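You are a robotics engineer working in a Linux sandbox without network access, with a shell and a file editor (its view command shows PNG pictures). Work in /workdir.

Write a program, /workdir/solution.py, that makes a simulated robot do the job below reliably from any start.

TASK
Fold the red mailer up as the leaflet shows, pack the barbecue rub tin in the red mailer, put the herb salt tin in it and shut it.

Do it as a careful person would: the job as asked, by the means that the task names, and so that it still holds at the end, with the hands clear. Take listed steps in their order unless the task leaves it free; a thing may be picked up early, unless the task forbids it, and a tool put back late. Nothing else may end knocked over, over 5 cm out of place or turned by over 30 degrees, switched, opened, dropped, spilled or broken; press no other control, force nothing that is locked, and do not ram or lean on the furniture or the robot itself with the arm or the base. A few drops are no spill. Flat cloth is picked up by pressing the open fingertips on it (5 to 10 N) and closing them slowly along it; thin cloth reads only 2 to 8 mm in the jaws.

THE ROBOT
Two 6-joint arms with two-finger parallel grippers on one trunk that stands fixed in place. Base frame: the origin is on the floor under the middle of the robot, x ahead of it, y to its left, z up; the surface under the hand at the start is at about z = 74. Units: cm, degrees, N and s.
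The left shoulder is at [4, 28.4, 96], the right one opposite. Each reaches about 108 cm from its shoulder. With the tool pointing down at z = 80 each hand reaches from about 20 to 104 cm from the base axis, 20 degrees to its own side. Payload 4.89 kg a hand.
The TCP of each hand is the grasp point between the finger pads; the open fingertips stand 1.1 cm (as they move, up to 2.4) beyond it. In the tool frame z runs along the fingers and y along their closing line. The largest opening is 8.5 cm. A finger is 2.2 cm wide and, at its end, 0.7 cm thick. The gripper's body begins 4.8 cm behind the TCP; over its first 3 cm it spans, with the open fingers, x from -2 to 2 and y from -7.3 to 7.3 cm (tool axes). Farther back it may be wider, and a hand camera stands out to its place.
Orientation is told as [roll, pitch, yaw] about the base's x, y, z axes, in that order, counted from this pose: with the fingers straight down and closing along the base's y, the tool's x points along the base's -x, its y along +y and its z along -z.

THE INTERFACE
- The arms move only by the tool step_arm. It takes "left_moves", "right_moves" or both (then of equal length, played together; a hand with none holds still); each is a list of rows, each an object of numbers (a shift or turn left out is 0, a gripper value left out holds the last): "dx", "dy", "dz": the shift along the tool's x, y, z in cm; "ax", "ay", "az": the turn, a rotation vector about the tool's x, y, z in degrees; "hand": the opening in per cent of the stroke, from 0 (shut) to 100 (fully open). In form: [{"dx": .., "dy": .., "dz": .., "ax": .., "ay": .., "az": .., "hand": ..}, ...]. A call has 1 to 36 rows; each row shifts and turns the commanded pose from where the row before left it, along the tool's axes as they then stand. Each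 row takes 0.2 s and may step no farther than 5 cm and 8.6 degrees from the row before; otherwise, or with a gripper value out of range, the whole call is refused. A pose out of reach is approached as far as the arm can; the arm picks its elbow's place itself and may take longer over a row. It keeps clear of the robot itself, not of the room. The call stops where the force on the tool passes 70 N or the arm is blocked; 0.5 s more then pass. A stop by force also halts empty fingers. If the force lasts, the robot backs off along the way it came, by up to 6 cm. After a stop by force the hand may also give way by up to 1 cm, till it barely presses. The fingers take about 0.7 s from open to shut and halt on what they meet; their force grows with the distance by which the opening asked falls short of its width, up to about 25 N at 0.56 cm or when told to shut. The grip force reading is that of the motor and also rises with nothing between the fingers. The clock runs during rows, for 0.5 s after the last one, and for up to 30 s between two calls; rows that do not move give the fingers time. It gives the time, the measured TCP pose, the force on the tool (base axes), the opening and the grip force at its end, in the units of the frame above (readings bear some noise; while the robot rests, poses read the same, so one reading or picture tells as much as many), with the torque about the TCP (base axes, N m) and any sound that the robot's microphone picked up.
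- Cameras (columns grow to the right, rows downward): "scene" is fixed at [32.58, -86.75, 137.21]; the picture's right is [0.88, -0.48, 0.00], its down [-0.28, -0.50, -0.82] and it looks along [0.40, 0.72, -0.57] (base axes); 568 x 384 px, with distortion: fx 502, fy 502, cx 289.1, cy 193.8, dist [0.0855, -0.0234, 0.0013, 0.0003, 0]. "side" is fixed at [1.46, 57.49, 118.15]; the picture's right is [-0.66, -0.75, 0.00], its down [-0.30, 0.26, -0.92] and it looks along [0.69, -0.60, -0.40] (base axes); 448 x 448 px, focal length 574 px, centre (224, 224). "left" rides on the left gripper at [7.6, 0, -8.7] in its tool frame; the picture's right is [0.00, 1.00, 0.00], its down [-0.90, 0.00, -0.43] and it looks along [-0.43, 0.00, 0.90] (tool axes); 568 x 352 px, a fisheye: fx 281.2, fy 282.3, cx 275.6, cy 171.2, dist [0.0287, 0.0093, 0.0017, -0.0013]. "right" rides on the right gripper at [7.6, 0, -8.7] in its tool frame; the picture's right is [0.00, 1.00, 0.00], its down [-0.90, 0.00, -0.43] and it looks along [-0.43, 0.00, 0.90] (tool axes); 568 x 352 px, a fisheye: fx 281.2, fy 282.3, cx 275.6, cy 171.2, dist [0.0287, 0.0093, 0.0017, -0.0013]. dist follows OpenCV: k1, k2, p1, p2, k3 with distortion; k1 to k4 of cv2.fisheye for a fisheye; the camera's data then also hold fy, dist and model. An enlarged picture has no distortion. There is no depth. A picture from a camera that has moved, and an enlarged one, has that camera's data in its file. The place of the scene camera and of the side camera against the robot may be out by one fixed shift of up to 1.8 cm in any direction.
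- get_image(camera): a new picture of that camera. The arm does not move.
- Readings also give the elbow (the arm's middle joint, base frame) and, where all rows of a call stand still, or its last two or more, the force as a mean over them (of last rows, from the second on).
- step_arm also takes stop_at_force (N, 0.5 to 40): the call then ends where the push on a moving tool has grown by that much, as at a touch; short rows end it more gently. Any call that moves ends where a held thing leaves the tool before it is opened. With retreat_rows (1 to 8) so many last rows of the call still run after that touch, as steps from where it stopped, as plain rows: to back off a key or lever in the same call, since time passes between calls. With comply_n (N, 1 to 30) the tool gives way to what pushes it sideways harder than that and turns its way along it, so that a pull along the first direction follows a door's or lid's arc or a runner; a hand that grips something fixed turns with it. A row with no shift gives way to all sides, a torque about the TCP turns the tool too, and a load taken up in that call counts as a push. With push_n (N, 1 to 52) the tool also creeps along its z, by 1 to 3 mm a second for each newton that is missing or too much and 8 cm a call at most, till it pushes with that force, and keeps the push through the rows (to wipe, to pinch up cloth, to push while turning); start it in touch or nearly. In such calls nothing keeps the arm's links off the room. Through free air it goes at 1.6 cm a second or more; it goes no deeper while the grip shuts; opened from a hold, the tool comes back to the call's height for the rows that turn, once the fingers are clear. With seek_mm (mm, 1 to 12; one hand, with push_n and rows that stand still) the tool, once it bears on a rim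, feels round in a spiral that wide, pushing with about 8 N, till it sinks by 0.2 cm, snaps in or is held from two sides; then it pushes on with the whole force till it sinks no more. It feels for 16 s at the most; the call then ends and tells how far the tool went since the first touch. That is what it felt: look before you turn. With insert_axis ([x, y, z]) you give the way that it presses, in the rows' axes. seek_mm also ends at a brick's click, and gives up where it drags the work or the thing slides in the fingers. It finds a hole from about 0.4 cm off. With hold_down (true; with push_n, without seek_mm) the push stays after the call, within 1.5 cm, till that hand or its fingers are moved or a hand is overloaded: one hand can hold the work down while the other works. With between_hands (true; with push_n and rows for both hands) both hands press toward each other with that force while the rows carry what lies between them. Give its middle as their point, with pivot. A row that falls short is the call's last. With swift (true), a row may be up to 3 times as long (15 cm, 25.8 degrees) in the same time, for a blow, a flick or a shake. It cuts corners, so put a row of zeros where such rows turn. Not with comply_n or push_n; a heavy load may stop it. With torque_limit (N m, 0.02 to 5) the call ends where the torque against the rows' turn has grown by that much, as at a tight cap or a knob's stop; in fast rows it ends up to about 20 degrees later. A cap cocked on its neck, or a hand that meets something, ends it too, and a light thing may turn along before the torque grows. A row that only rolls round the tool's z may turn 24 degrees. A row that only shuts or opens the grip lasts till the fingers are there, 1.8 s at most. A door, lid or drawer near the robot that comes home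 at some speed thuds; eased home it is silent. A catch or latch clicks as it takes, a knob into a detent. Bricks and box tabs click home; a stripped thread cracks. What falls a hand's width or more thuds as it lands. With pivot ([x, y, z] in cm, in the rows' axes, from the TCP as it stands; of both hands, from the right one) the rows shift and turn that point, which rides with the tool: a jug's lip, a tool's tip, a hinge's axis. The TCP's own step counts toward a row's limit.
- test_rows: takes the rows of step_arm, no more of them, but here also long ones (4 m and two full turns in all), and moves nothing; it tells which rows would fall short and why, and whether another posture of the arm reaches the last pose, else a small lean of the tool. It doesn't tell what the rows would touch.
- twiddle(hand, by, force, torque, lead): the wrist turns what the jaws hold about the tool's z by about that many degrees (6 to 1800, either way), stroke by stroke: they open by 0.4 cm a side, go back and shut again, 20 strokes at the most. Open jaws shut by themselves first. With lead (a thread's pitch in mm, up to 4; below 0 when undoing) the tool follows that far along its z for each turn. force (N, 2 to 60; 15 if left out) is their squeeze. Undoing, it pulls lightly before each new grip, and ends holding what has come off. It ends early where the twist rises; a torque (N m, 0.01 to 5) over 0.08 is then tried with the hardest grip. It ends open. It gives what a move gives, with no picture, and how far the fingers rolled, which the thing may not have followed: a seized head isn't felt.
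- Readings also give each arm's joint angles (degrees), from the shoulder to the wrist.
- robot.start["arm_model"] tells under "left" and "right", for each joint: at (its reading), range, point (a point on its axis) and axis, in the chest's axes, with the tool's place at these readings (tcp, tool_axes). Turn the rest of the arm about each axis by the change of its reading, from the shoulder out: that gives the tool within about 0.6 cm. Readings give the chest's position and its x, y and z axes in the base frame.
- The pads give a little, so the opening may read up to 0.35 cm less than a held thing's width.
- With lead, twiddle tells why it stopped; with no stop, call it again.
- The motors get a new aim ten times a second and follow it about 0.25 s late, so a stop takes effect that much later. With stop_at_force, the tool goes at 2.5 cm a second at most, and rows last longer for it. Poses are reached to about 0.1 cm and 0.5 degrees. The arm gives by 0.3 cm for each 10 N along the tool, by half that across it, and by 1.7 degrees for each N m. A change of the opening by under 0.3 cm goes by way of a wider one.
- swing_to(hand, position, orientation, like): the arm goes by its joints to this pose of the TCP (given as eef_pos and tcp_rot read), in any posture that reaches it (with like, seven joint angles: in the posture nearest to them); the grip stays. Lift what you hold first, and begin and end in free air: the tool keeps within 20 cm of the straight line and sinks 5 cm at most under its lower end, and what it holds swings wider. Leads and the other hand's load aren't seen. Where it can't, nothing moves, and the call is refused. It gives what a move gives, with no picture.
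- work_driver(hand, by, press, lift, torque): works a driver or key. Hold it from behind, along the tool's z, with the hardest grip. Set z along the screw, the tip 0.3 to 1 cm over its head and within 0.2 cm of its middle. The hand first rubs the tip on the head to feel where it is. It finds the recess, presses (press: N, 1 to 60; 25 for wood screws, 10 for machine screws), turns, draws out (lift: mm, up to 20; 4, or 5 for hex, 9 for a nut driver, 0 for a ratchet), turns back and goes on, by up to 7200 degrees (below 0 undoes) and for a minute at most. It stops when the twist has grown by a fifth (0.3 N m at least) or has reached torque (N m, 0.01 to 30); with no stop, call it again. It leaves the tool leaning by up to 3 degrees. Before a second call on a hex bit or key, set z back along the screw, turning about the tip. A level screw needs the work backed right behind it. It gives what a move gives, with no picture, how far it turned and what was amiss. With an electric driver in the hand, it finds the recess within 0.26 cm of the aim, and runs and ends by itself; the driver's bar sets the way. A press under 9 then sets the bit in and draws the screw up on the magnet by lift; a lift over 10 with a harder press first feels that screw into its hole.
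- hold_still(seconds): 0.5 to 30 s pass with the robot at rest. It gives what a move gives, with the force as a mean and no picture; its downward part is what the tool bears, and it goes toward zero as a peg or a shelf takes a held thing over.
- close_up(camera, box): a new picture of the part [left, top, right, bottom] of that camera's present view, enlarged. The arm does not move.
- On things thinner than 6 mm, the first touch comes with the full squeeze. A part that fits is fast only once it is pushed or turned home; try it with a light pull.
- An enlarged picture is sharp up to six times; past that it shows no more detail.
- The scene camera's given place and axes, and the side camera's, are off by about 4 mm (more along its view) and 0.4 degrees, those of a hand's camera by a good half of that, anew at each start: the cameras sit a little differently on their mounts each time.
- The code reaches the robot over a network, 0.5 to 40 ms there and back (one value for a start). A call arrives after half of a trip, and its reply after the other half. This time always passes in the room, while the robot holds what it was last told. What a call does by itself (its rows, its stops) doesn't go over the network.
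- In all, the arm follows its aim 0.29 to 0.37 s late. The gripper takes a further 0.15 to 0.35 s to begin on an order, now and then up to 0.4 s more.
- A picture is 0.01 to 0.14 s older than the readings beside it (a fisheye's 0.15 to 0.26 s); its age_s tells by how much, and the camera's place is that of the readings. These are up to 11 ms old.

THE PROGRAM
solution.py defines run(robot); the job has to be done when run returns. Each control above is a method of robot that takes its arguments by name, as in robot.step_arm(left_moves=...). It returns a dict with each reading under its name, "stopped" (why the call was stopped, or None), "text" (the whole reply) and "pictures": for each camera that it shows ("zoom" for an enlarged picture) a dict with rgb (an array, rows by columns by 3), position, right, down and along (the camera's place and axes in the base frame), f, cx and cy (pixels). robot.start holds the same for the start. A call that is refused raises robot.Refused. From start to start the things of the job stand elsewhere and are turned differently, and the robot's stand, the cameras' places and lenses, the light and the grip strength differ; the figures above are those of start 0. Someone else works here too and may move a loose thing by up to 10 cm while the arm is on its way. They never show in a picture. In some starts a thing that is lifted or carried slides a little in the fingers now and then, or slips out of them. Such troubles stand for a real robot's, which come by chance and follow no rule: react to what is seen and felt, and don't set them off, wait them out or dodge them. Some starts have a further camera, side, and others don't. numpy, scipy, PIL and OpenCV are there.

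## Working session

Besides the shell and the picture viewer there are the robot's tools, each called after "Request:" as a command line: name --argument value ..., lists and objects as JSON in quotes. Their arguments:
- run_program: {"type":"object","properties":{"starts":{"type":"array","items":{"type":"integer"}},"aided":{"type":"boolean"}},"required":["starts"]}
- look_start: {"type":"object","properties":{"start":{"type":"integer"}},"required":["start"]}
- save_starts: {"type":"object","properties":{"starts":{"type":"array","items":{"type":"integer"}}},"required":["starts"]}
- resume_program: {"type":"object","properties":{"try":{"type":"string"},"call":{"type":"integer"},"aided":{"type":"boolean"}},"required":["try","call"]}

Start 0 reads:
t: 0.0
left_eef_pos: [66.8, 19.4, 101.73]
left_tcp_rot: [0.0, 0.0, 0.0]
left_wrist_force: [-0.7, -0.3, -1.6]
left_wrist_torque: [0.02, 0.04, -0.03]
left_grip_width: 8.52
left_gripper_force: 0.1
left_joint angles: [8.5, 21.3, 0.0, 83.0, 104.3, 90.0, 8.5]
left_elbow: [21.29, 38.9, 135.68]
right_eef_pos: [58.27, -26.56, 99.6]
right_tcp_rot: [0.0, 0.0, 0.0]
right_wrist_force: [0.3, 0.3, 0.4]
right_wrist_torque: [0.01, 0.01, 0.01]
right_grip_width: 8.53
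right_gripper_force: 0.1
right_joint angles: [2.2, 8.5, 0.0, 102.8, 111.3, 90.0, 2.2]
right_elbow: [12.36, -41.1, 137.8]
chest position: [-0.0, 0.0, 95.99]
chest axes: [[1.0, 0.0, 0.0], [0.0, 1.0, 0.0], [0.0, 0.0, 1.0]]
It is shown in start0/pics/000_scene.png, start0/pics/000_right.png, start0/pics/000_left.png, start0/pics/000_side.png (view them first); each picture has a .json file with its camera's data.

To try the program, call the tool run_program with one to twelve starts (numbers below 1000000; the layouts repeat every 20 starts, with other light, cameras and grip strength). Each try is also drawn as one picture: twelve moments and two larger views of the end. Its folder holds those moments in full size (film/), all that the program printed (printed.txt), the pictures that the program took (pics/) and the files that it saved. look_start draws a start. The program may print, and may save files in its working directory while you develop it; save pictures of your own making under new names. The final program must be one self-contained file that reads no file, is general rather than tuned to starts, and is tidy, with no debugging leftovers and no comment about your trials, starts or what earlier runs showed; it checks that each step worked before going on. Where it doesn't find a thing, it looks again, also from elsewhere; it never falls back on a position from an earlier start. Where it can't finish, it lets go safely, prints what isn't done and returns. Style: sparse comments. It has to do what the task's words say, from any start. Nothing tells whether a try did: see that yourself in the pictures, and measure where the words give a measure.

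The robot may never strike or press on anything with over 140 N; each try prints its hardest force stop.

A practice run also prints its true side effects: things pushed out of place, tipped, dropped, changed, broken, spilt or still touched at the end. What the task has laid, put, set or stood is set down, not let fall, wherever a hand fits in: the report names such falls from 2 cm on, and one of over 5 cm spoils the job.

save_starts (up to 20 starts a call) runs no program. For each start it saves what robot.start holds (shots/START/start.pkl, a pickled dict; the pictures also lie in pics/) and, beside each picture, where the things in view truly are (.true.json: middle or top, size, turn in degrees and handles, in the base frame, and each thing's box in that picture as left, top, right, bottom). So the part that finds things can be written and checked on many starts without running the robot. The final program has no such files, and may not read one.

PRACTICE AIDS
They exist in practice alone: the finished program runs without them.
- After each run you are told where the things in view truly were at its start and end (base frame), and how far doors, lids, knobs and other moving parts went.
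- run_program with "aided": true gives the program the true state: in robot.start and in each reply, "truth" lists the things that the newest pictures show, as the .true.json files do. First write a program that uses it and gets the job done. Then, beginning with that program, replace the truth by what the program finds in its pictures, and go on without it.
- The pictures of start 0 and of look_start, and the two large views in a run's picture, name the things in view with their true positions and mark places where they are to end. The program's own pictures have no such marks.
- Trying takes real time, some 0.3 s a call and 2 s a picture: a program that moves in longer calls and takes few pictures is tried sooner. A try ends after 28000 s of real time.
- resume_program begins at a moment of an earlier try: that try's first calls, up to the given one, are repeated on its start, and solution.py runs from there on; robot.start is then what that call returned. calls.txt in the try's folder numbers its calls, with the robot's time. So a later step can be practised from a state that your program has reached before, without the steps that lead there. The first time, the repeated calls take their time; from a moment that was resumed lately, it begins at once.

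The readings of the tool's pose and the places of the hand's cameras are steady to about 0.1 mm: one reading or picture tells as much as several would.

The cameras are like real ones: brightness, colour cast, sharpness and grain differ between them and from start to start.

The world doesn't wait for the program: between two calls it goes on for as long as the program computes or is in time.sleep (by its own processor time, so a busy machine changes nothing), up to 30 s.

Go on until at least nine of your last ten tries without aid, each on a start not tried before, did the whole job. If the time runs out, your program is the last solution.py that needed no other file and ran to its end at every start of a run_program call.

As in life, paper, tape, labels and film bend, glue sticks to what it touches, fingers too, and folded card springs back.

```bash
cd /workdir; ls -laR . | head -50; cat start0/pics/*.json; nproc; free -g; python3 -V
```

```text
.:
total 16
drwxr-xr-x  4 agent agent 4096 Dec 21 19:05 .
drwxr-xr-x 22 root  root  4096 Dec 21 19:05 ..
drwxr-xr-x  2 agent agent 4096 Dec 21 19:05 pics
drwxr-xr-x  3 agent agent 4096 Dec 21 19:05 start0

./pics:
total 8
drwxr-xr-x 2 agent agent 4096 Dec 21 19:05 .
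drwxr-xr-x 4 agent agent 4096 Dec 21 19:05 ..

./start0:
total 12
drwxr-xr-x 3 agent agent 4096 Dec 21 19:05 .
drwxr-xr-x 4 agent agent 4096 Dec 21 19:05 ..
drwxr-xr-x 2 agent agent 4096 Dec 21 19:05 pics

./start0/pics:
total 1140
drwxr-xr-x 2 agent agent   4096 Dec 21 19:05 .
drwxr-xr-x 3 agent agent   4096 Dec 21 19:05 ..
-rw-r--r-- 1 agent agent    269 Jan  1  1970 000_left.json
-rw-r--r-- 1 agent agent 281810 Jan  1  1970 000_left.png
-rw-r--r-- 1 agent agent    271 Jan  1  1970 000_right.json
-rw-r--r-- 1 agent agent 278887 Jan  1  1970 000_right.png
-rw-r--r-- 1 agent agent    273 Jan  1  1970 000_scene.json
-rw-r--r-- 1 agent agent 300249 Jan  1  1970 000_scene.png
-rw-r--r-- 1 agent agent    194 Jan  1  1970 000_side.json
-rw-r--r-- 1 agent agent 273980 Jan  1  1970 000_side.png
{"position": [59.17, 19.39, 110.46], "right": [-0.0001, 1.0, -0.0012], "down": [0.902, 0.0006, 0.4317], "along": [0.4317, -0.0011, -0.902], "f": 281.2, "cx": 275.6, "cy": 171.2, "fy": 282.3, "dist": [0.0287, 0.0093, 0.0017, -0.0013], "model": "fisheye", "age_s": 0.228}{"position": [50.72, -26.62, 108.35], "right": [0.0001, 1.0, -0.0014], "down": [0.9022, 0.0005, 0.4314], "along": [0.4314, -0.0013, -0.9022], "f": 281.2, "cx": 275.6, "cy": 171.2, "fy": 282.3, "dist": [0.0287, 0.0093, 0.0017, -0.0013], "model": "fisheye", "age_s": 0.184}{"position": [32.58, -86.75, 137.21], "right": [0.8756, -0.483, 0.0], "down": [-0.277, -0.5021, -0.8193], "along": [0.3957, 0.7174, -0.5734], "f": 502.0, "cx": 289.1, "cy": 193.8, "fy": 502.0, "dist": [0.0855, -0.0234, 0.0013, 0.0003, 0], "model": "radial", "age_s": 0.095}{"position": [1.46, 57.49, 118.15], "right": [-0.6579, -0.7531, 0.0], "down": [-0.2985, 0.2608, -0.9181], "along": [0.6914, -0.604, -0.3964], "f": 574.5, "cx": 224.0, "cy": 224.0, "age_s":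 0.05}2
               total        used        free      shared  buff/cache   available
Mem:               3           0           3           0           0           3
Swap:              0           0           0
Python 3.13.15
```

View /workdir/start0/pics/000_scene.png

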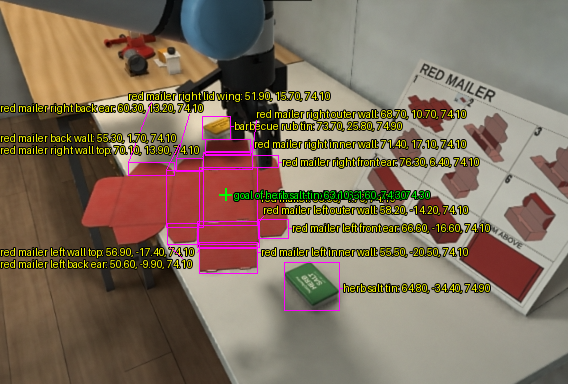

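View /workdir/start0/pics/000_right.png

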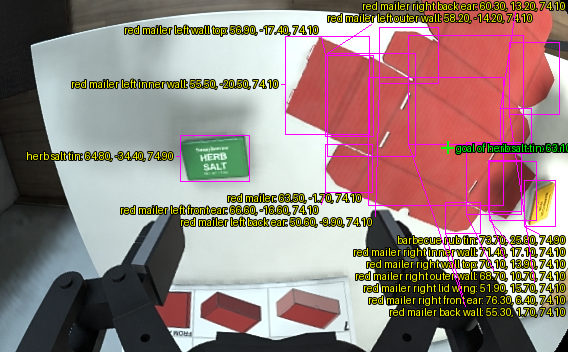

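View /workdir/start0/pics/000_left.png

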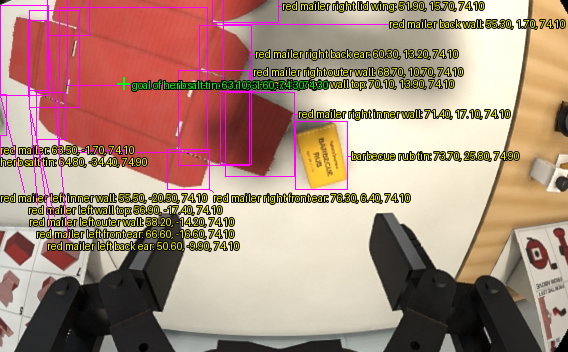

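View /workdir/start0/pics/000_side.png

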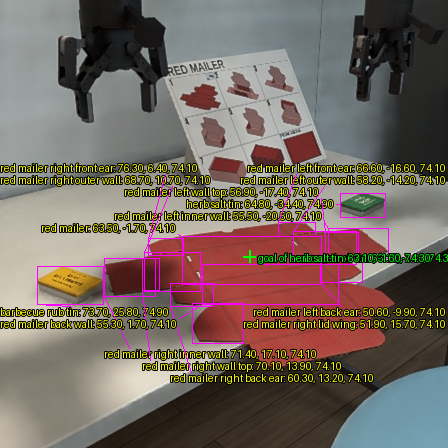

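Request:
save_starts --starts '[0,1,2,3,4,5,6,7,8,9,10,11,12,13,14,15,16,17,18,19]'

```text
shots/0: start.pkl, pics/000_scene.true.json, pics/000_right.true.json, pics/000_left.true.json, pics/000_side.true.json
shots/1: start.pkl, pics/000_scene.true.json, pics/000_right.true.json, pics/000_left.true.json, pics/000_side.true.json
shots/2: start.pkl, pics/000_scene.true.json, pics/000_right.true.json, pics/000_left.true.json, pics/000_side.true.json
shots/3: start.pkl, pics/000_scene.true.json, pics/000_right.true.json, pics/000_left.true.json, pics/000_side.true.json
shots/4: start.pkl, pics/000_scene.true.json, pics/000_right.true.json, pics/000_left.true.json, pics/000_side.true.json
shots/5: start.pkl, pics/000_scene.true.json, pics/000_right.true.json, pics/000_left.true.json, pics/000_side.true.json
shots/6: start.pkl, pics/000_scene.true.json, pics/000_right.true.json, pics/000_left.true.json, pics/000_side.true.json
shots/7: start.pkl, pics/000_scene.true.json, pics/000_right.true.json, pics/000_left.true.json, pics/000_side.true.json
shots/8: start.pkl, pics/000_scene.true.json, pics/000_right.true.json, pics/000_left.true.json, pics/000_side.true.json
shots/9: start.pkl, pics/000_scene.true.json, pics/000_right.true.json, pics/000_left.true.json, pics/000_side.true.json
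shots/10: start.pkl, pics/000_scene.true.json, pics/000_right.true.json, pics/000_left.true.json, pics/000_side.true.json
shots/11: start.pkl, pics/000_scene.true.json, pics/000_right.true.json, pics/000_left.true.json, pics/000_side.true.json
shots/12: start.pkl, pics/000_scene.true.json, pics/000_right.true.json, pics/000_left.true.json, pics/000_side.true.json
shots/13: start.pkl, pics/000_scene.true.json, pics/000_right.true.json, pics/000_left.true.json, pics/000_side.true.json
shots/14: start.pkl, pics/000_scene.true.json, pics/000_right.true.json, pics/000_left.true.json, pics/000_side.true.json
shots/15: start.pkl, pics/000_scene.true.json, pics/000_right.true.json, pics/000_left.true.json, pics/000_side.true.json
shots/16: start.pkl, pics/000_scene.true.json, pics/000_right.true.json, pics/000_left.true.json, pics/000_side.true.json
shots/17: start.pkl, pics/000_scene.true.json, pics/000_right.true.json, pics/000_left.true.json, pics/000_side.true.json
shots/18: start.pkl, pics/000_scene.true.json, pics/000_right.true.json, pics/000_left.true.json, pics/000_side.true.json
shots/19: start.pkl, pics/000_scene.true.json, pics/000_right.true.json, pics/000_left.true.json, pics/000_side.true.json
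```

```bash
cd /workdir; ls shots/0 shots/0/pics; python3 -c "
import json
d=json.load(open('shots/0/pics/000_scene.true.json'))
print(type(d))
for x in (d if isinstance(d,list) else d.items()): print(x)
"; python3 -c "
import pickle
d=pickle.load(open('shots/0/start.pkl','rb'))
for k,v in d.items():
    if k=='pictures':
        for c,p in v.items(): print(c,{a:(b if a!='rgb' else b.shape) for a,b in p.items()})
    else: print(k,v)
"; pip list 2>/dev/null
```

```text
shots/0:
pics
start.pkl

shots/0/pics:
000_left.json
000_left.png
000_left.true.json
000_right.json
000_right.png
000_right.true.json
000_scene.json
000_scene.png
000_scene.true.json
000_side.json
000_side.png
000_side.true.json
<class 'dict'>
('time_s', 0.0)
('things', [{'name': 'red mailer', 'centre': [63.5, -1.7, 74.1], 'size': [20.6, 11.3, 0.3], 'yaw': 67.0, 'tilt': 0, 'foot_top_z': [74.0, 74.3], 'box': [199, 167, 257, 225]}, {'name': 'barbecue rub tin', 'centre': [73.7, 25.8, 74.9], 'size': [8.4, 5.4, 1.9], 'yaw': 17.0, 'tilt': 0, 'foot_top_z': [74.0, 75.9], 'box': [202, 116, 230, 139]}, {'name': 'red mailer inside', 'top': [63.1, -1.6, 74.3], 'size': [16.2, 8.6], 'yaw': 67.0}, {'name': 'herb salt tin', 'centre': [64.8, -34.4, 74.9], 'size': [8.4, 5.4, 1.9], 'yaw': 94.0, 'tilt': 0, 'foot_top_z': [74.0, 75.9], 'box': [284, 262, 339, 310]}, {'name': 'red mailer left inner wall', 'centre': [55.5, -20.5, 74.1], 'handles': [[54.6, -22.7, 74.1]], 'moves': 'turns', 'axis': [-0.92, 0.39, 0.0], 'pivot': [56.7, -17.7, 74.1], 'now': 0.0, 'shut_open': [90.0, 0.0], 'box': [199, 244, 257, 273]}, {'name': 'red mailer left wall top', 'centre': [56.9, -17.4, 74.1], 'moves': 'turns', 'axis': [-0.92, 0.39, 0.0], 'pivot': [57.0, -17.0, 74.1], 'now': 0.0, 'shut_open': [90.0, 0.0], 'box': [199, 242, 257, 248]}, {'name':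 'red mailer right inner wall', 'centre': [71.4, 17.1, 74.1], 'handles': [[72.3, 19.2, 74.1]], 'moves': 'turns', 'axis': [0.92, -0.39, 0.0], 'pivot': [70.2, 14.2, 74.1], 'now': 0.0, 'shut_open': [90.0, 0.0], 'box': [205, 139, 250, 154]}, {'name': 'red mailer left outer wall', 'centre': [58.2, -14.2, 74.1], 'moves': 'turns', 'axis': [-0.92, 0.39, 0.0], 'pivot': [59.4, -11.2, 74.1], 'now': -0.0, 'shut_open': [90.0, 0.0], 'box': [197, 221, 259, 247]}, {'name': 'red mailer right wall top', 'centre': [70.1, 13.9, 74.1], 'moves': 'turns', 'axis': [0.92, -0.39, 0.0], 'pivot': [69.9, 13.6, 74.1], 'now': 0.0, 'shut_open': [90.0, 0.0], 'box': [205, 151, 250, 155]}, {'name': 'red mailer left front ear', 'centre': [66.6, -16.6, 74.1], 'handles': [[65.5, -18.3, 74.1]], 'moves': 'turns', 'axis': [-0.92, 0.39, 0.0], 'pivot': [67.8, -14.4, 74.1], 'now': -0.0, 'shut_open': [90.0, 0.0], 'box': [258, 219, 288, 238]}, {'name': 'red mailer right outer wall', 'centre': [68.7, 10.7, 74.1], 'moves': 'turns', 'axis': [0.92, -0.39, 0.0], 'pivot': [67.5, 7.8, 74.1], 'now': -0.0, 'shut_open': [90.0, 0.0], 'box': [203, 152, 252, 169]}, {'name': 'red mailer right back ear', 'centre': [60.3, 13.2, 74.1], 'handles': [[61.5, 14.8, 74.1]], 'moves': 'turns', 'axis': [0.92, -0.39, 0.0], 'pivot': [59.2, 10.9, 74.1], 'now': 0.0, 'shut_open': [90.0, 0.0], 'box': [176, 158, 203, 171]}, {'name': 'red mailer left back ear', 'centre': [50.6, -9.9, 74.1], 'handles': [[50.2, -11.8, 74.1]], 'moves': 'turns', 'axis': [-0.92, 0.39, 0.0], 'pivot': [51.4, -7.5, 74.1], 'now': 0.0, 'shut_open': [90.0, 0.0], 'box': [167, 223, 198, 244]}, {'name': 'red mailer right lid wing', 'centre': [51.9, 15.7, 74.1], 'handles': [[51.7, 18.2, 74.1]], 'moves': 'turns', 'axis': [0.92, -0.39, 0.0], 'pivot': [51.1, 13.5, 74.1], 'now': 0.0,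 'shut_open': [90.0, 0.0], 'box': [128, 162, 174, 175]}, {'name': 'red mailer right front ear', 'centre': [76.3, 6.4, 74.1], 'handles': [[76.7, 8.4, 74.1]], 'moves': 'turns', 'axis': [0.92, -0.39, 0.0], 'pivot': [75.5, 4.0, 74.1], 'now': -0.0, 'shut_open': [90.0, 0.0], 'box': [252, 155, 278, 167]}, {'name': 'red mailer back wall', 'centre': [55.3, 1.7, 74.1], 'moves': 'turns', 'axis': [0.39, 0.92, 0.0], 'pivot': [58.3, 0.5, 74.1], 'now': -0.0, 'shut_open': [90.0, 0.0], 'box': [166, 170, 203, 227]}])
stopped None
text t: 0.0
left_eef_pos: [66.8, 19.4, 101.73]
left_tcp_rot: [0.0, 0.0, 0.0]
left_wrist_force: [-0.7, -0.3, -1.6]
left_wrist_torque: [0.02, 0.04, -0.03]
left_grip_width: 8.52
left_gripper_force: 0.1
left_joint angles: [8.5, 21.3, 0.0, 83.0, 104.3, 90.0, 8.5]
left_elbow: [21.29, 38.9, 135.68]
right_eef_pos: [58.27, -26.56, 99.6]
right_tcp_rot: [0.0, 0.0, 0.0]
right_wrist_force: [0.3, 0.3, 0.4]
right_wrist_torque: [0.01, 0.01, 0.01]
right_grip_width: 8.53
right_gripper_force: 0.1
right_joint angles: [2.2, 8.5, 0.0, 102.8, 111.3, 90.0, 2.2]
right_elbow: [12.36, -41.1, 137.8]
chest position: [-0.0, 0.0, 95.99]
chest axes: [[1.0, 0.0, 0.0], [0.0, 1.0, 0.0], [0.0, 0.0, 1.0]]
t 0.0
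left_eef_pos [66.8, 19.4, 101.73]
left_tcp_rot [0.0, 0.0, 0.0]
left_wrist_force [-0.7, -0.3, -1.6]
left_wrist_torque [0.02, 0.04, -0.03]
left_grip_width 8.52
left_gripper_force 0.1
left_joint angles [8.5, 21.3, 0.0, 83.0, 104.3, 90.0, 8.5]
left_elbow [21.29, 38.9, 135.68]
right_eef_pos [58.27, -26.56, 99.6]
right_tcp_rot [0.0, 0.0, 0.0]
right_wrist_force [0.3, 0.3, 0.4]
right_wrist_torque [0.01, 0.01, 0.01]
right_grip_width 8.53
right_gripper_force 0.1
right_joint angles [2.2, 8.5, 0.0, 102.8, 111.3, 90.0, 2.2]
right_elbow [12.36, -41.1, 137.8]
chest position [-0.0, 0.0, 95.99]
chest axes [[1.0, 0.0, 0.0], [0.0, 1.0, 0.0], [0.0, 0.0, 1.0]]
scene {'position': array([ 32.58, -86.75, 137.21]), 'right': array([ 0.8756, -0.483 ,  0.    ]), 'down': array([-0.277 , -0.5021, -0.8193]), 'along': array([ 0.3957,  0.7174, -0.5734]), 'f': 502.0, 'cx': 289.1, 'cy': 193.8, 'fy': 502.0, 'dist': array([ 0.0855, -0.0234,  0.0013,  0.0003,  0.    ]), 'model': 'radial', 'age_s': 0.095, 'rgb': (384, 568, 3)}
right {'position': array([ 50.72, -26.62, 108.35]), 'right': array([ 1.0e-04,  1.0e+00, -1.4e-03]), 'down': array([9.022e-01, 5.000e-04, 4.314e-01]), 'along': array([ 0.4314, -0.0013, -0.9022]), 'f': 281.2, 'cx': 275.6, 'cy': 171.2, 'fy': 282.3, 'dist': array([ 0.0287,  0.0093,  0.0017, -0.0013]), 'model': 'fisheye', 'age_s': 0.184, 'rgb': (352, 568, 3)}
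left {'position': array([ 59.17,  19.39, 110.46]), 'right': array([-1.0e-04,  1.0e+00, -1.2e-03]), 'down': array([9.020e-01, 6.000e-04, 4.317e-01]), 'along': array([ 0.4317, -0.0011, -0.902 ]), 'f': 281.2, 'cx': 275.6, 'cy': 171.2, 'fy': 282.3, 'dist': array([ 0.0287,  0.0093,  0.0017, -0.0013]), 'model': 'fisheye', 'age_s': 0.228, 'rgb': (352, 568, 3)}
side {'position': array([  1.46,  57.49, 118.15]), 'right': array([-0.6579, -0.7531,  0.    ]), 'down': array([-0.2985,  0.2608, -0.9181]), 'along': array([ 0.6914, -0.604 , -0.3964]), 'f': 574.5, 'cx': 224.0, 'cy': 224.0, 'age_s': 0.05, 'rgb': (448, 448, 3)}
arm_model {'left': {'at': [8.47, 21.31, 0.0, 82.95, 104.27, 89.98, 8.47], 'range': [[-170.0, 170.0], [-95.0, 112.0], [0.0, 0.0], [2.0, 164.0], [-66.0, 273.0], [-170.0, 170.0], [-175.0, 175.0]], 'point': [[6.0, 42.0, 0.0], [3.97, 28.35, 0.0], [3.97, 28.35, 0.0], [21.17, 39.03, 39.6], [58.75, 33.44, 29.94], [56.88, 20.87, 29.94], [66.77, 19.4, 19.94]], 'axis': [[0.0, 0.0, -1.0], [0.1473, 0.9891, 0.0], [0.0, 0.0, 0.0], [0.1473, 0.9891, 0.0], [-0.1473, -0.9891, 0.0], [0.9891, -0.1473, 0.0002], [-0.0001, 0.0003, 1.0]], 'slides': [False, False, False, False, False, False, False], 'tcp': [66.77, 19.39, 5.74], 'tool_axes': [[-1.0, 0.0, -0.0001], [0.0, 1.0, -0.0003], [0.0001, -0.0003, -1.0]]}, 'right': {'at': [2.23, 8.52, 0.0, 102.75, 111.28, 90.0, 2.23], 'range': [[-170.0, 170.0], [-95.0, 112.0], [0.0, 0.0], [2.0, 164.0], [-66.0, 273.0], [-170.0, 170.0], [-175.0, 175.0]], 'point': [[6.0, -42.0, 0.0], [5.46, -28.21, 0.0], [5.46, -28.21, 0.0], [12.27, -41.06, 42.03], [48.77, -39.64, 27.81], [48.28, -26.95, 27.81], [58.27, -26.56, 17.81]], 'axis': [[0.0, 0.0, 1.0], [-0.0388, 0.9992, 0.0], [0.0, 0.0, 0.0], [-0.0388, 0.9992, 0.0], [0.0388, -0.9992, 0.0], [-0.9992, -0.0388, 0.0],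 [0.0, 0.0001, -1.0]], 'slides': [False, False, False, False, False, False, False], 'tcp': [58.27, -26.56, 3.6], 'tool_axes': [[-1.0, 0.0, 0.0], [0.0, 1.0, 0.0001], [0.0, 0.0001, -1.0]]}}
```

```bash
cd /workdir; python3 -c "
import json
for s in range(20):
    T={}
    for c in ['scene','left','right','side']:
        try: d=json.load(open(f'shots/{s}/pics/000_{c}.true.json'))
        except: continue
        for t in d['things']: T[t['name']]=t
    m=T['red mailer']
    print(s,m['centre'],m['size'],m['yaw'],T.get('red mailer inside',{}).get('size'),[(T[k]['centre'],T[k]['size'],T[k]['yaw']) for k in T if 'tin' in k], [k for k in T if 'tin' not in k and 'red mailer' not in k])
"
python3 - <<'E'
from PIL import Image
for cam,(w,h) in dict(scene=(568,384)).items():
  for k in range(2):
    im=Image.new('RGB',(w*3,h*4))
    for i in range(10):
        im.paste(Image.open(f'shots/{i+10*k}/pics/000_{cam}.png'),((i%3)*w,(i//3)*h))
    im.save(f'pics/all_{cam}{k}.png')
E
```

```text
0 [63.5, -1.7, 74.1] [20.6, 11.3, 0.3] 67.0 [16.2, 8.6] [([73.7, 25.8, 74.9], [8.4, 5.4, 1.9], 17.0), ([64.8, -34.4, 74.9], [8.4, 5.4, 1.9], 94.0)] []
1 [69.5, -5.7, 74.1] [20.6, 11.3, 0.3] -174.0 [16.2, 8.6] [([65.1, 28.7, 74.9], [8.4, 5.4, 1.9], -156.0), ([78.8, -40.3, 74.9], [8.4, 5.4, 1.9], 120.0)] []
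2 [51.5, 11.4, 74.1] [20.6, 11.3, 0.3] -160.0 [16.2, 8.6] [([57.7, 32.1, 74.9], [8.4, 5.4, 1.9], -6.0), ([57.9, -33.4, 74.9], [8.4, 5.4, 1.9], 23.0)] ['pusher']
3 [55.0, -6.8, 74.1] [20.6, 11.3, 0.3] -157.0 [16.2, 8.6] [([75.6, 20.0, 74.9], [8.4, 5.4, 1.9], 163.0), ([69.7, -36.8, 74.9], [8.4, 5.4, 1.9], 42.0)] ['mailer leaflet']
4 [72.6, -1.7, 74.1] [20.6, 11.3, 0.3] -47.0 [16.2, 8.6] [([68.1, 34.1, 74.9], [8.4, 5.4, 1.9], -90.0), ([72.5, -29.4, 74.9], [8.4, 5.4, 1.9], -92.0)] []
5 [71.4, 11.7, 74.1] [20.6, 11.3, 0.3] 177.0 [16.2, 8.6] [([66.3, 34.4, 74.9], [8.4, 5.4, 1.9], -145.0), ([78.6, -31.4, 74.9], [8.4, 5.4, 1.9], -69.0)] []
6 [76.0, -17.8, 74.1] [20.6, 11.3, 0.3] 38.0 [16.2, 8.6] [([67.6, 15.7, 74.9], [8.4, 5.4, 1.9], 169.0), ([60.1, -42.5, 74.9], [8.4, 5.4, 1.9], -59.0)] []
7 [61.4, 7.2, 74.1] [20.6, 11.3, 0.3] 123.0 [16.2, 8.6] [([87.4, 32.1, 74.9], [8.4, 5.4, 1.9], 69.0), ([66.9, -26.7, 74.9], [8.4, 5.4, 1.9], -6.0)] ['mailer leaflet']
8 [61.3, 6.5, 74.1] [20.6, 11.3, 0.3] -104.0 [16.2, 8.6] [([77.1, 29.3, 74.9], [8.4, 5.4, 1.9], -129.0), ([83.6, -24.1, 74.9], [8.4, 5.4, 1.9], 41.0)] []
9 [60.4, -10.9, 74.1] [20.6, 11.3, 0.3] -93.0 [16.2, 8.6] [([74.8, 23.6, 74.9], [8.4, 5.4, 1.9], 151.0), ([79.5, -33.0, 74.9], [8.4, 5.4, 1.9], -151.0)] []
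10 [58.4, -8.5, 74.1] [20.6, 11.3, 0.3] -122.0 [16.2, 8.6] [([65.7, 18.8, 74.9], [8.4, 5.4, 1.9], 114.0), ([60.6, -45.6, 74.9], [8.4, 5.4, 1.9], 155.0)] []
11 [65.9, 5.4, 74.1] [20.6, 11.3, 0.3] 129.0 [16.2, 8.6] [([78.7, 39.1, 74.9], [8.4, 5.4, 1.9], -121.0), ([65.9, -23.6, 74.9], [8.4, 5.4, 1.9], -55.0)] []
12 [64.1, 4.4, 74.1] [20.6, 11.3, 0.3] -28.0 [16.2, 8.6] [([55.7, 38.9, 74.9], [8.4, 5.4, 1.9], -158.0), ([64.3, -36.7, 74.9], [8.4, 5.4, 1.9], 97.0)] []
13 [62.6, -5.7, 74.1] [20.6, 11.3, 0.3] -28.0 [16.2, 8.6] [([62.9, 39.2, 74.9], [8.4, 5.4, 1.9], -59.0), ([64.2, -31.6, 74.9], [8.4, 5.4, 1.9], 95.0)] []
14 [58.7, 15.0, 74.1] [20.6, 11.3, 0.3] -155.0 [16.2, 8.6] [([59.3, 34.0, 74.9], [8.4, 5.4, 1.9], -34.0), ([64.5, -27.6, 74.9], [8.4, 5.4, 1.9], -111.0)] []
15 [57.6, 13.2, 74.1] [20.6, 11.3, 0.3] -52.0 [16.2, 8.6] [([72.4, 50.3, 74.9], [8.4, 5.4, 1.9], 1.0), ([66.0, -36.6, 74.9], [8.4, 5.4, 1.9], -179.0)] []
16 [61.2, -2.6, 74.1] [20.6, 11.3, 0.3] -12.0 [16.2, 8.6] [([54.3, 35.2, 74.9], [8.4, 5.4, 1.9], -110.0), ([48.7, -37.8, 74.9], [8.4, 5.4, 1.9], -135.0)] []
17 [55.4, -6.6, 74.1] [20.6, 11.3, 0.3] -77.0 [16.2, 8.6] [([55.9, 35.2, 74.9], [8.4, 5.4, 1.9], 57.0), ([46.2, -33.2, 74.9], [8.4, 5.4, 1.9], -5.0)] ['mailer leaflet']
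18 [62.6, 5.1, 74.1] [20.6, 11.3, 0.3] 158.0 [16.2, 8.6] [([60.4, 24.0, 74.9], [8.4, 5.4, 1.9], 8.0), ([49.2, -45.3, 74.9], [8.4, 5.4, 1.9], 98.0)] []
19 [76.3, -1.4, 74.1] [20.6, 11.3, 0.3] 168.0 [16.2, 8.6] [([80.9, 21.3, 74.9], [8.4, 5.4, 1.9], 43.0), ([69.8, -41.1, 74.9], [8.4, 5.4, 1.9], 72.0)] []
```

View /workdir/pics/all_scene0.png

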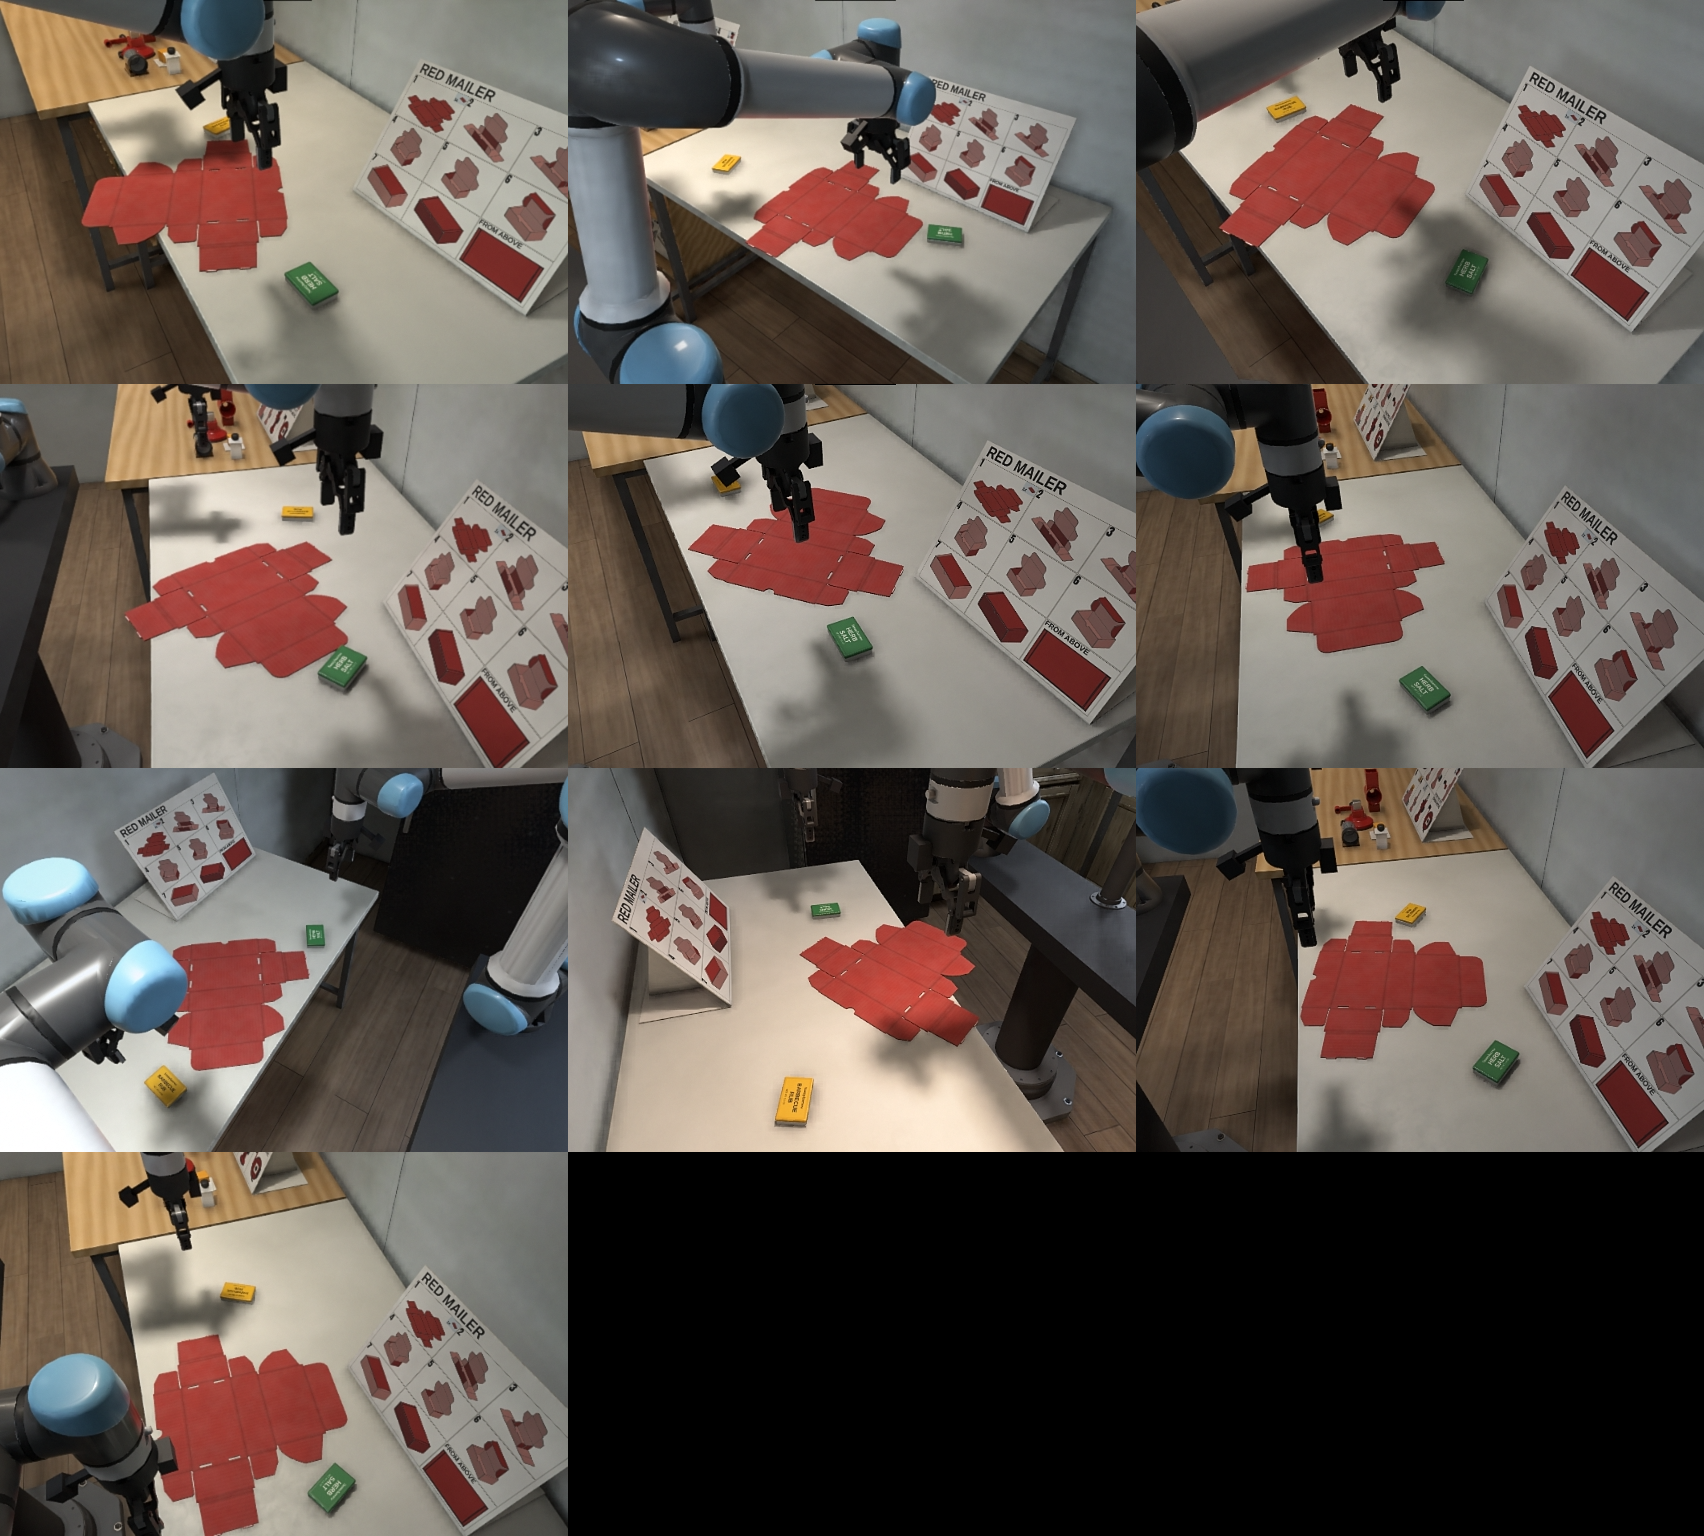

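View /workdir/pics/all_scene1.png

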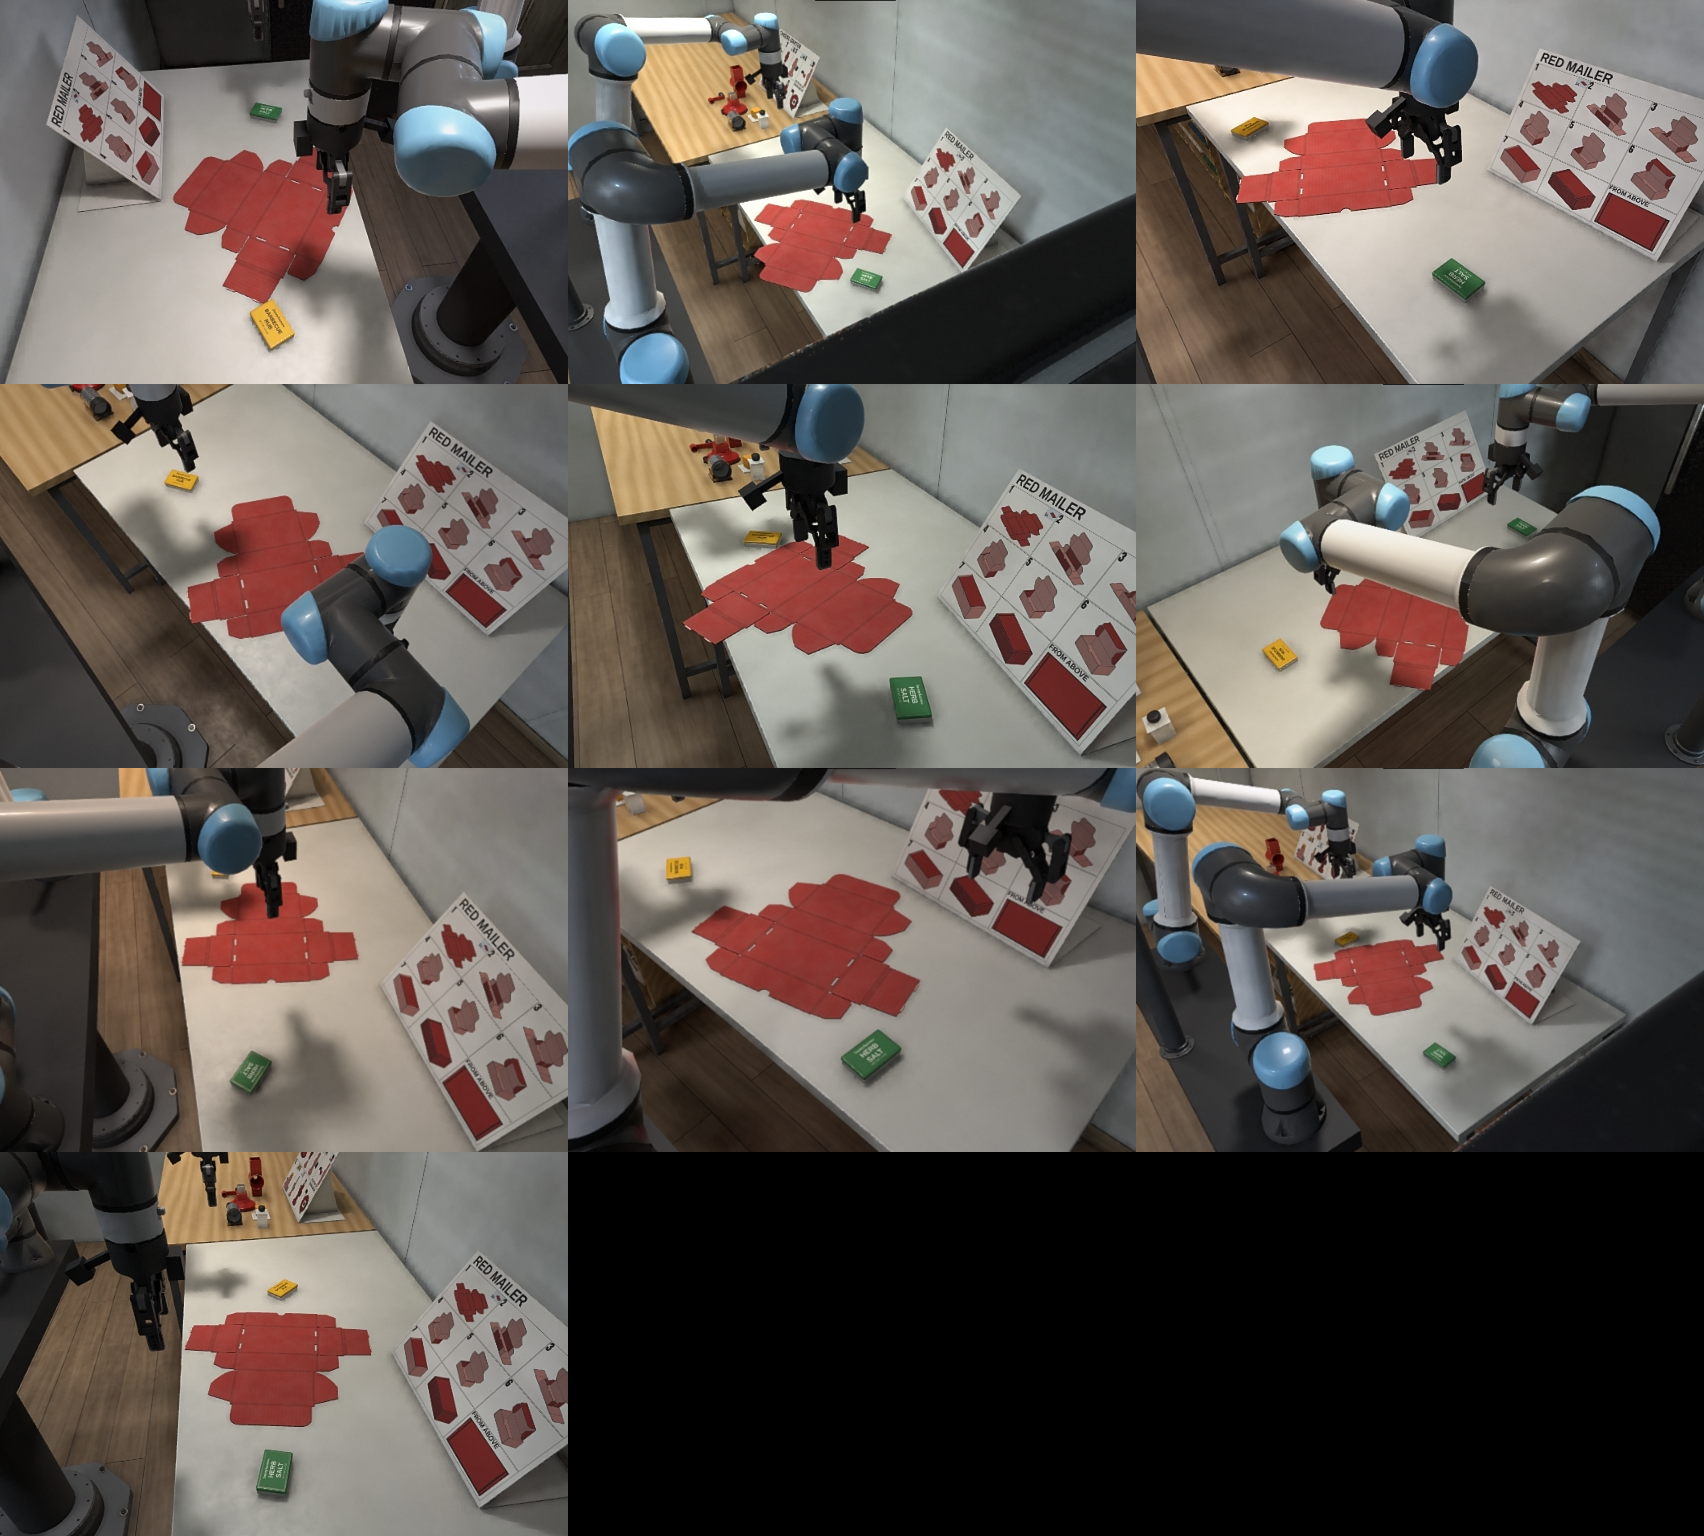

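```bash
cd /workdir; cat > solution.py <<'E'
import numpy as np, time
from PIL import Image
def run(robot):
    def save(r,n,k='zoom'):
        Image.fromarray(np.asarray(r['pictures'][k]['rgb'])).save(n+'.png')
        print(n,{a:(b if a!='rgb' else b.shape) for a,b in r['pictures'][k].items()})
    print(robot.start.get('truth'))
    print([a for a in dir(robot) if not a.startswith('_')])
    save(robot.close_up(camera='scene',box=[345,40,568,270]),'leaf')
    save(robot.close_up(camera='scene',box=[370,55,470,150]),'leaf1')
    save(robot.close_up(camera='scene',box=[440,80,560,180]),'leaf2')
    save(robot.close_up(camera='scene',box=[350,110,470,210]),'leaf3')
    save(robot.close_up(camera='scene',box=[430,140,550,260]),'leaf4')
    r=robot.step_arm(left_moves=[{'dz':-1}])
    print(r['text']); print(r.keys(), r['pictures'].keys())
E
```

```text
(no output)
```

Request:
run_program --starts '[12]' --aided true

```text
start 12: the program ran to its end; ended at 2 s after 6 calls; force stops 0; side effects: none; picture: runs/002_start12/film.png
truly, at the start (base frame, cm): red mailer middle [64.1, 4.4, 74.1], turned -28.0 degrees; barbecue rub tin middle [55.7, 38.9, 74.9], turned -158.0 degrees; red mailer inside top [64.3, 4.8, 74.3], turned -28.0 degrees; herb salt tin middle [64.3, -36.7, 74.9], turned 97.0 degrees; red mailer left lid wing middle [62.2, 25.2, 74.1], turned to 0.0 degrees (shut 90.0, open 0.0); red mailer right front ear middle [71.1, -9.1, 74.1], turned to -0.0 degrees (shut 90.0, open 0.0); red mailer left back ear middle [57.2, 17.9, 74.1], turned to 0.0 degrees (shut 90.0, open 0.0); red mailer tuck flap middle [76.2, 27.1, 74.1], turned to -0.0 degrees (shut 90.0, open 0.0); red mailer lid middle [72.3, 19.8, 74.1], turned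 to -0.0 degrees (shut 90.0, open 0.0); red mailer front wall middle [60.0, -3.3, 74.1], turned to 0.0 degrees (shut 90.0, open 0.0); red mailer left inner wall middle [46.1, 14.0, 74.1], turned to -0.0 degrees (shut 90.0, open 0.0); red mailer left wall top middle [49.1, 12.4, 74.1], turned to -0.0 degrees (shut 90.0, open 0.0); red mailer back wall middle [68.3, 12.2, 74.1], turned to -0.0 degrees (shut 90.0, open 0.0); red mailer left outer wall middle [52.2, 10.8, 74.1], turned to -0.0 degrees (shut 90.0, open 0.0); red mailer right outer wall middle [76.0, -2.0, 74.1], turned to -0.0 degrees (shut 90.0, open 0.0); red mailer right wall top middle [79.1, -3.6, 74.1], turned to 0.0 degrees (shut 90.0, open 0.0)
truly, at the end (base frame, cm): red mailer middle [64.1, 4.4, 74.1], turned -28.0 degrees; barbecue rub tin middle [55.7, 38.9, 74.9], turned -158.0 degrees; red mailer inside top [64.3, 4.8, 74.3], turned -28.0 degrees; herb salt tin middle [64.3, -36.7, 74.9], turned 97.0 degrees; red mailer left lid wing middle [62.2, 25.2, 74.1], turned to 0.0 degrees (shut 90.0, open 0.0); red mailer right front ear middle [71.1, -9.1, 74.1], turned to -0.0 degrees (shut 90.0, open 0.0); red mailer left back ear middle [57.2, 17.9, 74.1], turned to 0.0 degrees (shut 90.0, open 0.0); red mailer tuck flap middle [76.2, 27.1, 74.1], turned to -0.0 degrees (shut 90.0, open 0.0); red mailer front wall middle [60.0, -3.3, 74.1], turned to 0.0 degrees (shut 90.0, open 0.0); red mailer lid middle [72.3, 19.8, 74.1], turned to -0.0 degrees (shut 90.0, open 0.0); red mailer left inner wall middle [46.1, 14.0, 74.1], turned to -0.0 degrees (shut 90.0, open 0.0); red mailer left wall top middle [49.1, 12.4, 74.1], turned to -0.0 degrees (shut 90.0, open 0.0); red mailer back wall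 middle [68.3, 12.2, 74.1], turned to -0.0 degrees (shut 90.0, open 0.0); red mailer left outer wall middle [52.2, 10.8, 74.1], turned to -0.0 degrees (shut 90.0, open 0.0); red mailer right outer wall middle [76.0, -2.0, 74.1], turned to -0.0 degrees (shut 90.0, open 0.0); red mailer right wall top middle [79.1, -3.6, 74.1], turned to 0.0 degrees (shut 90.0, open 0.0)
truly, parts that move: red mailer left lid wing turns from 90 (shut) to 0 (open) degrees: 0 at the start, 0 to 0 on the way, 0 at the end; red mailer right front ear turns from 90 (shut) to 0 (open) degrees: -0 at the start, -0 to -0 on the way, -0 at the end; red mailer left back ear turns from 90 (shut) to 0 (open) degrees: 0 at the start, 0 to 0 on the way, 0 at the end; red mailer tuck flap turns from 90 (shut) to 0 (open) degrees: -0 at the start, -0 to -0 on the way, -0 at the end; red mailer lid turns from 90 (shut) to 0 (open) degrees: -0 at the start, -0 to -0 on the way, -0 at the end; red mailer front wall turns from 90 (shut) to 0 (open) degrees: 0 at the start, 0 to 0 on the way, 0 at the end; red mailer left inner wall turns from 90 (shut) to 0 (open) degrees: -0 at the start, -0 to -0 on the way, -0 at the end; red mailer left wall top turns from 90 (shut) to 0 (open) degrees: -0 at the start, -0 to -0 on the way, -0 at the end
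 array([ 23.23, -81.08, 142.59]), 'right': array([ 0.7859, -0.6183,  0.    ]), 'down': array([-0.3828, -0.4865, -0.7854]), 'along': array([ 0.4856,  0.6172, -0.619 ]), 'f': 802.9, 'cx': 91.1, 'cy': 255.6, 'age_s': 0.061, 'rgb': (383, 568, 3)}
leaf1 {'position': array([ 23.23, -81.08, 142.59]), 'right': array([ 0.7859, -0.6183,  0.    ]), 'down': array([-0.3828, -0.4865, -0.7854]), 'along': array([ 0.4856,  0.6172, -0.619 ]), 'f': 1945.2, 'cx': -242.0, 'cy': 559.0, 'age_s': 0.091, 'rgb': (383, 568, 3)}
leaf2 {'position': array([ 23.23, -81.08, 142.59]), 'right': array([ 0.7859, -0.6183,  0.    ]), 'down': array([-0.3828, -0.4865, -0.7854]), 'along': array([ 0.4856,  0.6172, -0.619 ]), 'f': 1854.1, 'cx': -516.6, 'cy': 435.7, 'age_s': 0.081, 'rgb': (383, 568, 3)}
leaf3 {'position': array([ 23.23, -81.08, 142.59]), 'right': array([ 0.7859, -0.6183,  0.    ]), 'down': array([-0.3828, -0.4865, -0.7854]), 'along': array([ 0.4856,  0.6172, -0.619 ]), 'f': 1839.2, 'cx': -175.8, 'cy': 320.8, 'age_s': 0.074, 'rgb': (383, 568, 3)}
leaf4 {'position': array([ 23.23, -81.08, 142.59]), 'right': array([ 0.7859, -0.6183,  0.    ]), 'down': array([-0.3828, -0.4865, -0.7854]), 'along': array([ 0.4856,  0.6172, -0.619 ]), 'f': 1541.5, 'cx': -347.6, 'cy': 172.0, 'age_s': 0.077, 'rgb': (383, 568, 3)}
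t: 1.9
left_eef_pos: [58.82, 34.47, 104.4]
left_tcp_rot: [0.0, 0.0, 0.0]
left_wrist_force: [0.2, 0.1, 0.4]
left_wrist_torque: [0.02, 0.01, -0.03]
left_grip_width: 8.54
left_gripper_force: 0.0
left_joint angles: [-6.5, 4.9, 0.0, 99.5, 104.4, 90.0, -6.4]
left_elbow: [9.8, 41.67, 138.52]
right_eef_pos: [61.92, -29.83, 98.2]
right_tcp_rot: [0.0, 0.0, 0.0]
right_wrist_force: [-0.4, 0.5, 0.6]
right_wrist_torque: [-0.01, -0.02, 0.0]
right_grip_width: 8.51
right_gripper_force: 0.0
right_joint angles: [-1.3, 12.8, 0.0, 99.7, 112.5, 90.0, -1.3]
right_elbow: [15.25, -41.47, 137.48]
left joints allow a turn about the tool's z of: [160.0, -180.0]
chest position: [0.01, -0.02, 96.0]
chest axes: [[1.0, 0.0, 0.0], [0.0, 1.0, 0.0], [0.0, 0.0, 1.0]]
dict_keys(['stopped', 'text', 't', 'left_eef_pos', 'left_tcp_rot', 'left_wrist_force', 'left_wrist_torque', 'left_grip_width', 'left_gripper_force', 'left_joint angles', 'left_elbow', 'right_eef_pos', 'right_tcp_rot', 'right_wrist_force', 'right_wrist_torque', 'right_grip_width', 'right_gripper_force', 'right_joint angles', 'right_elbow', "left joints allow a turn about the tool's z of", 'chest position', 'chest axes', 'truth', 'pictures']) dict_keys([])
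```

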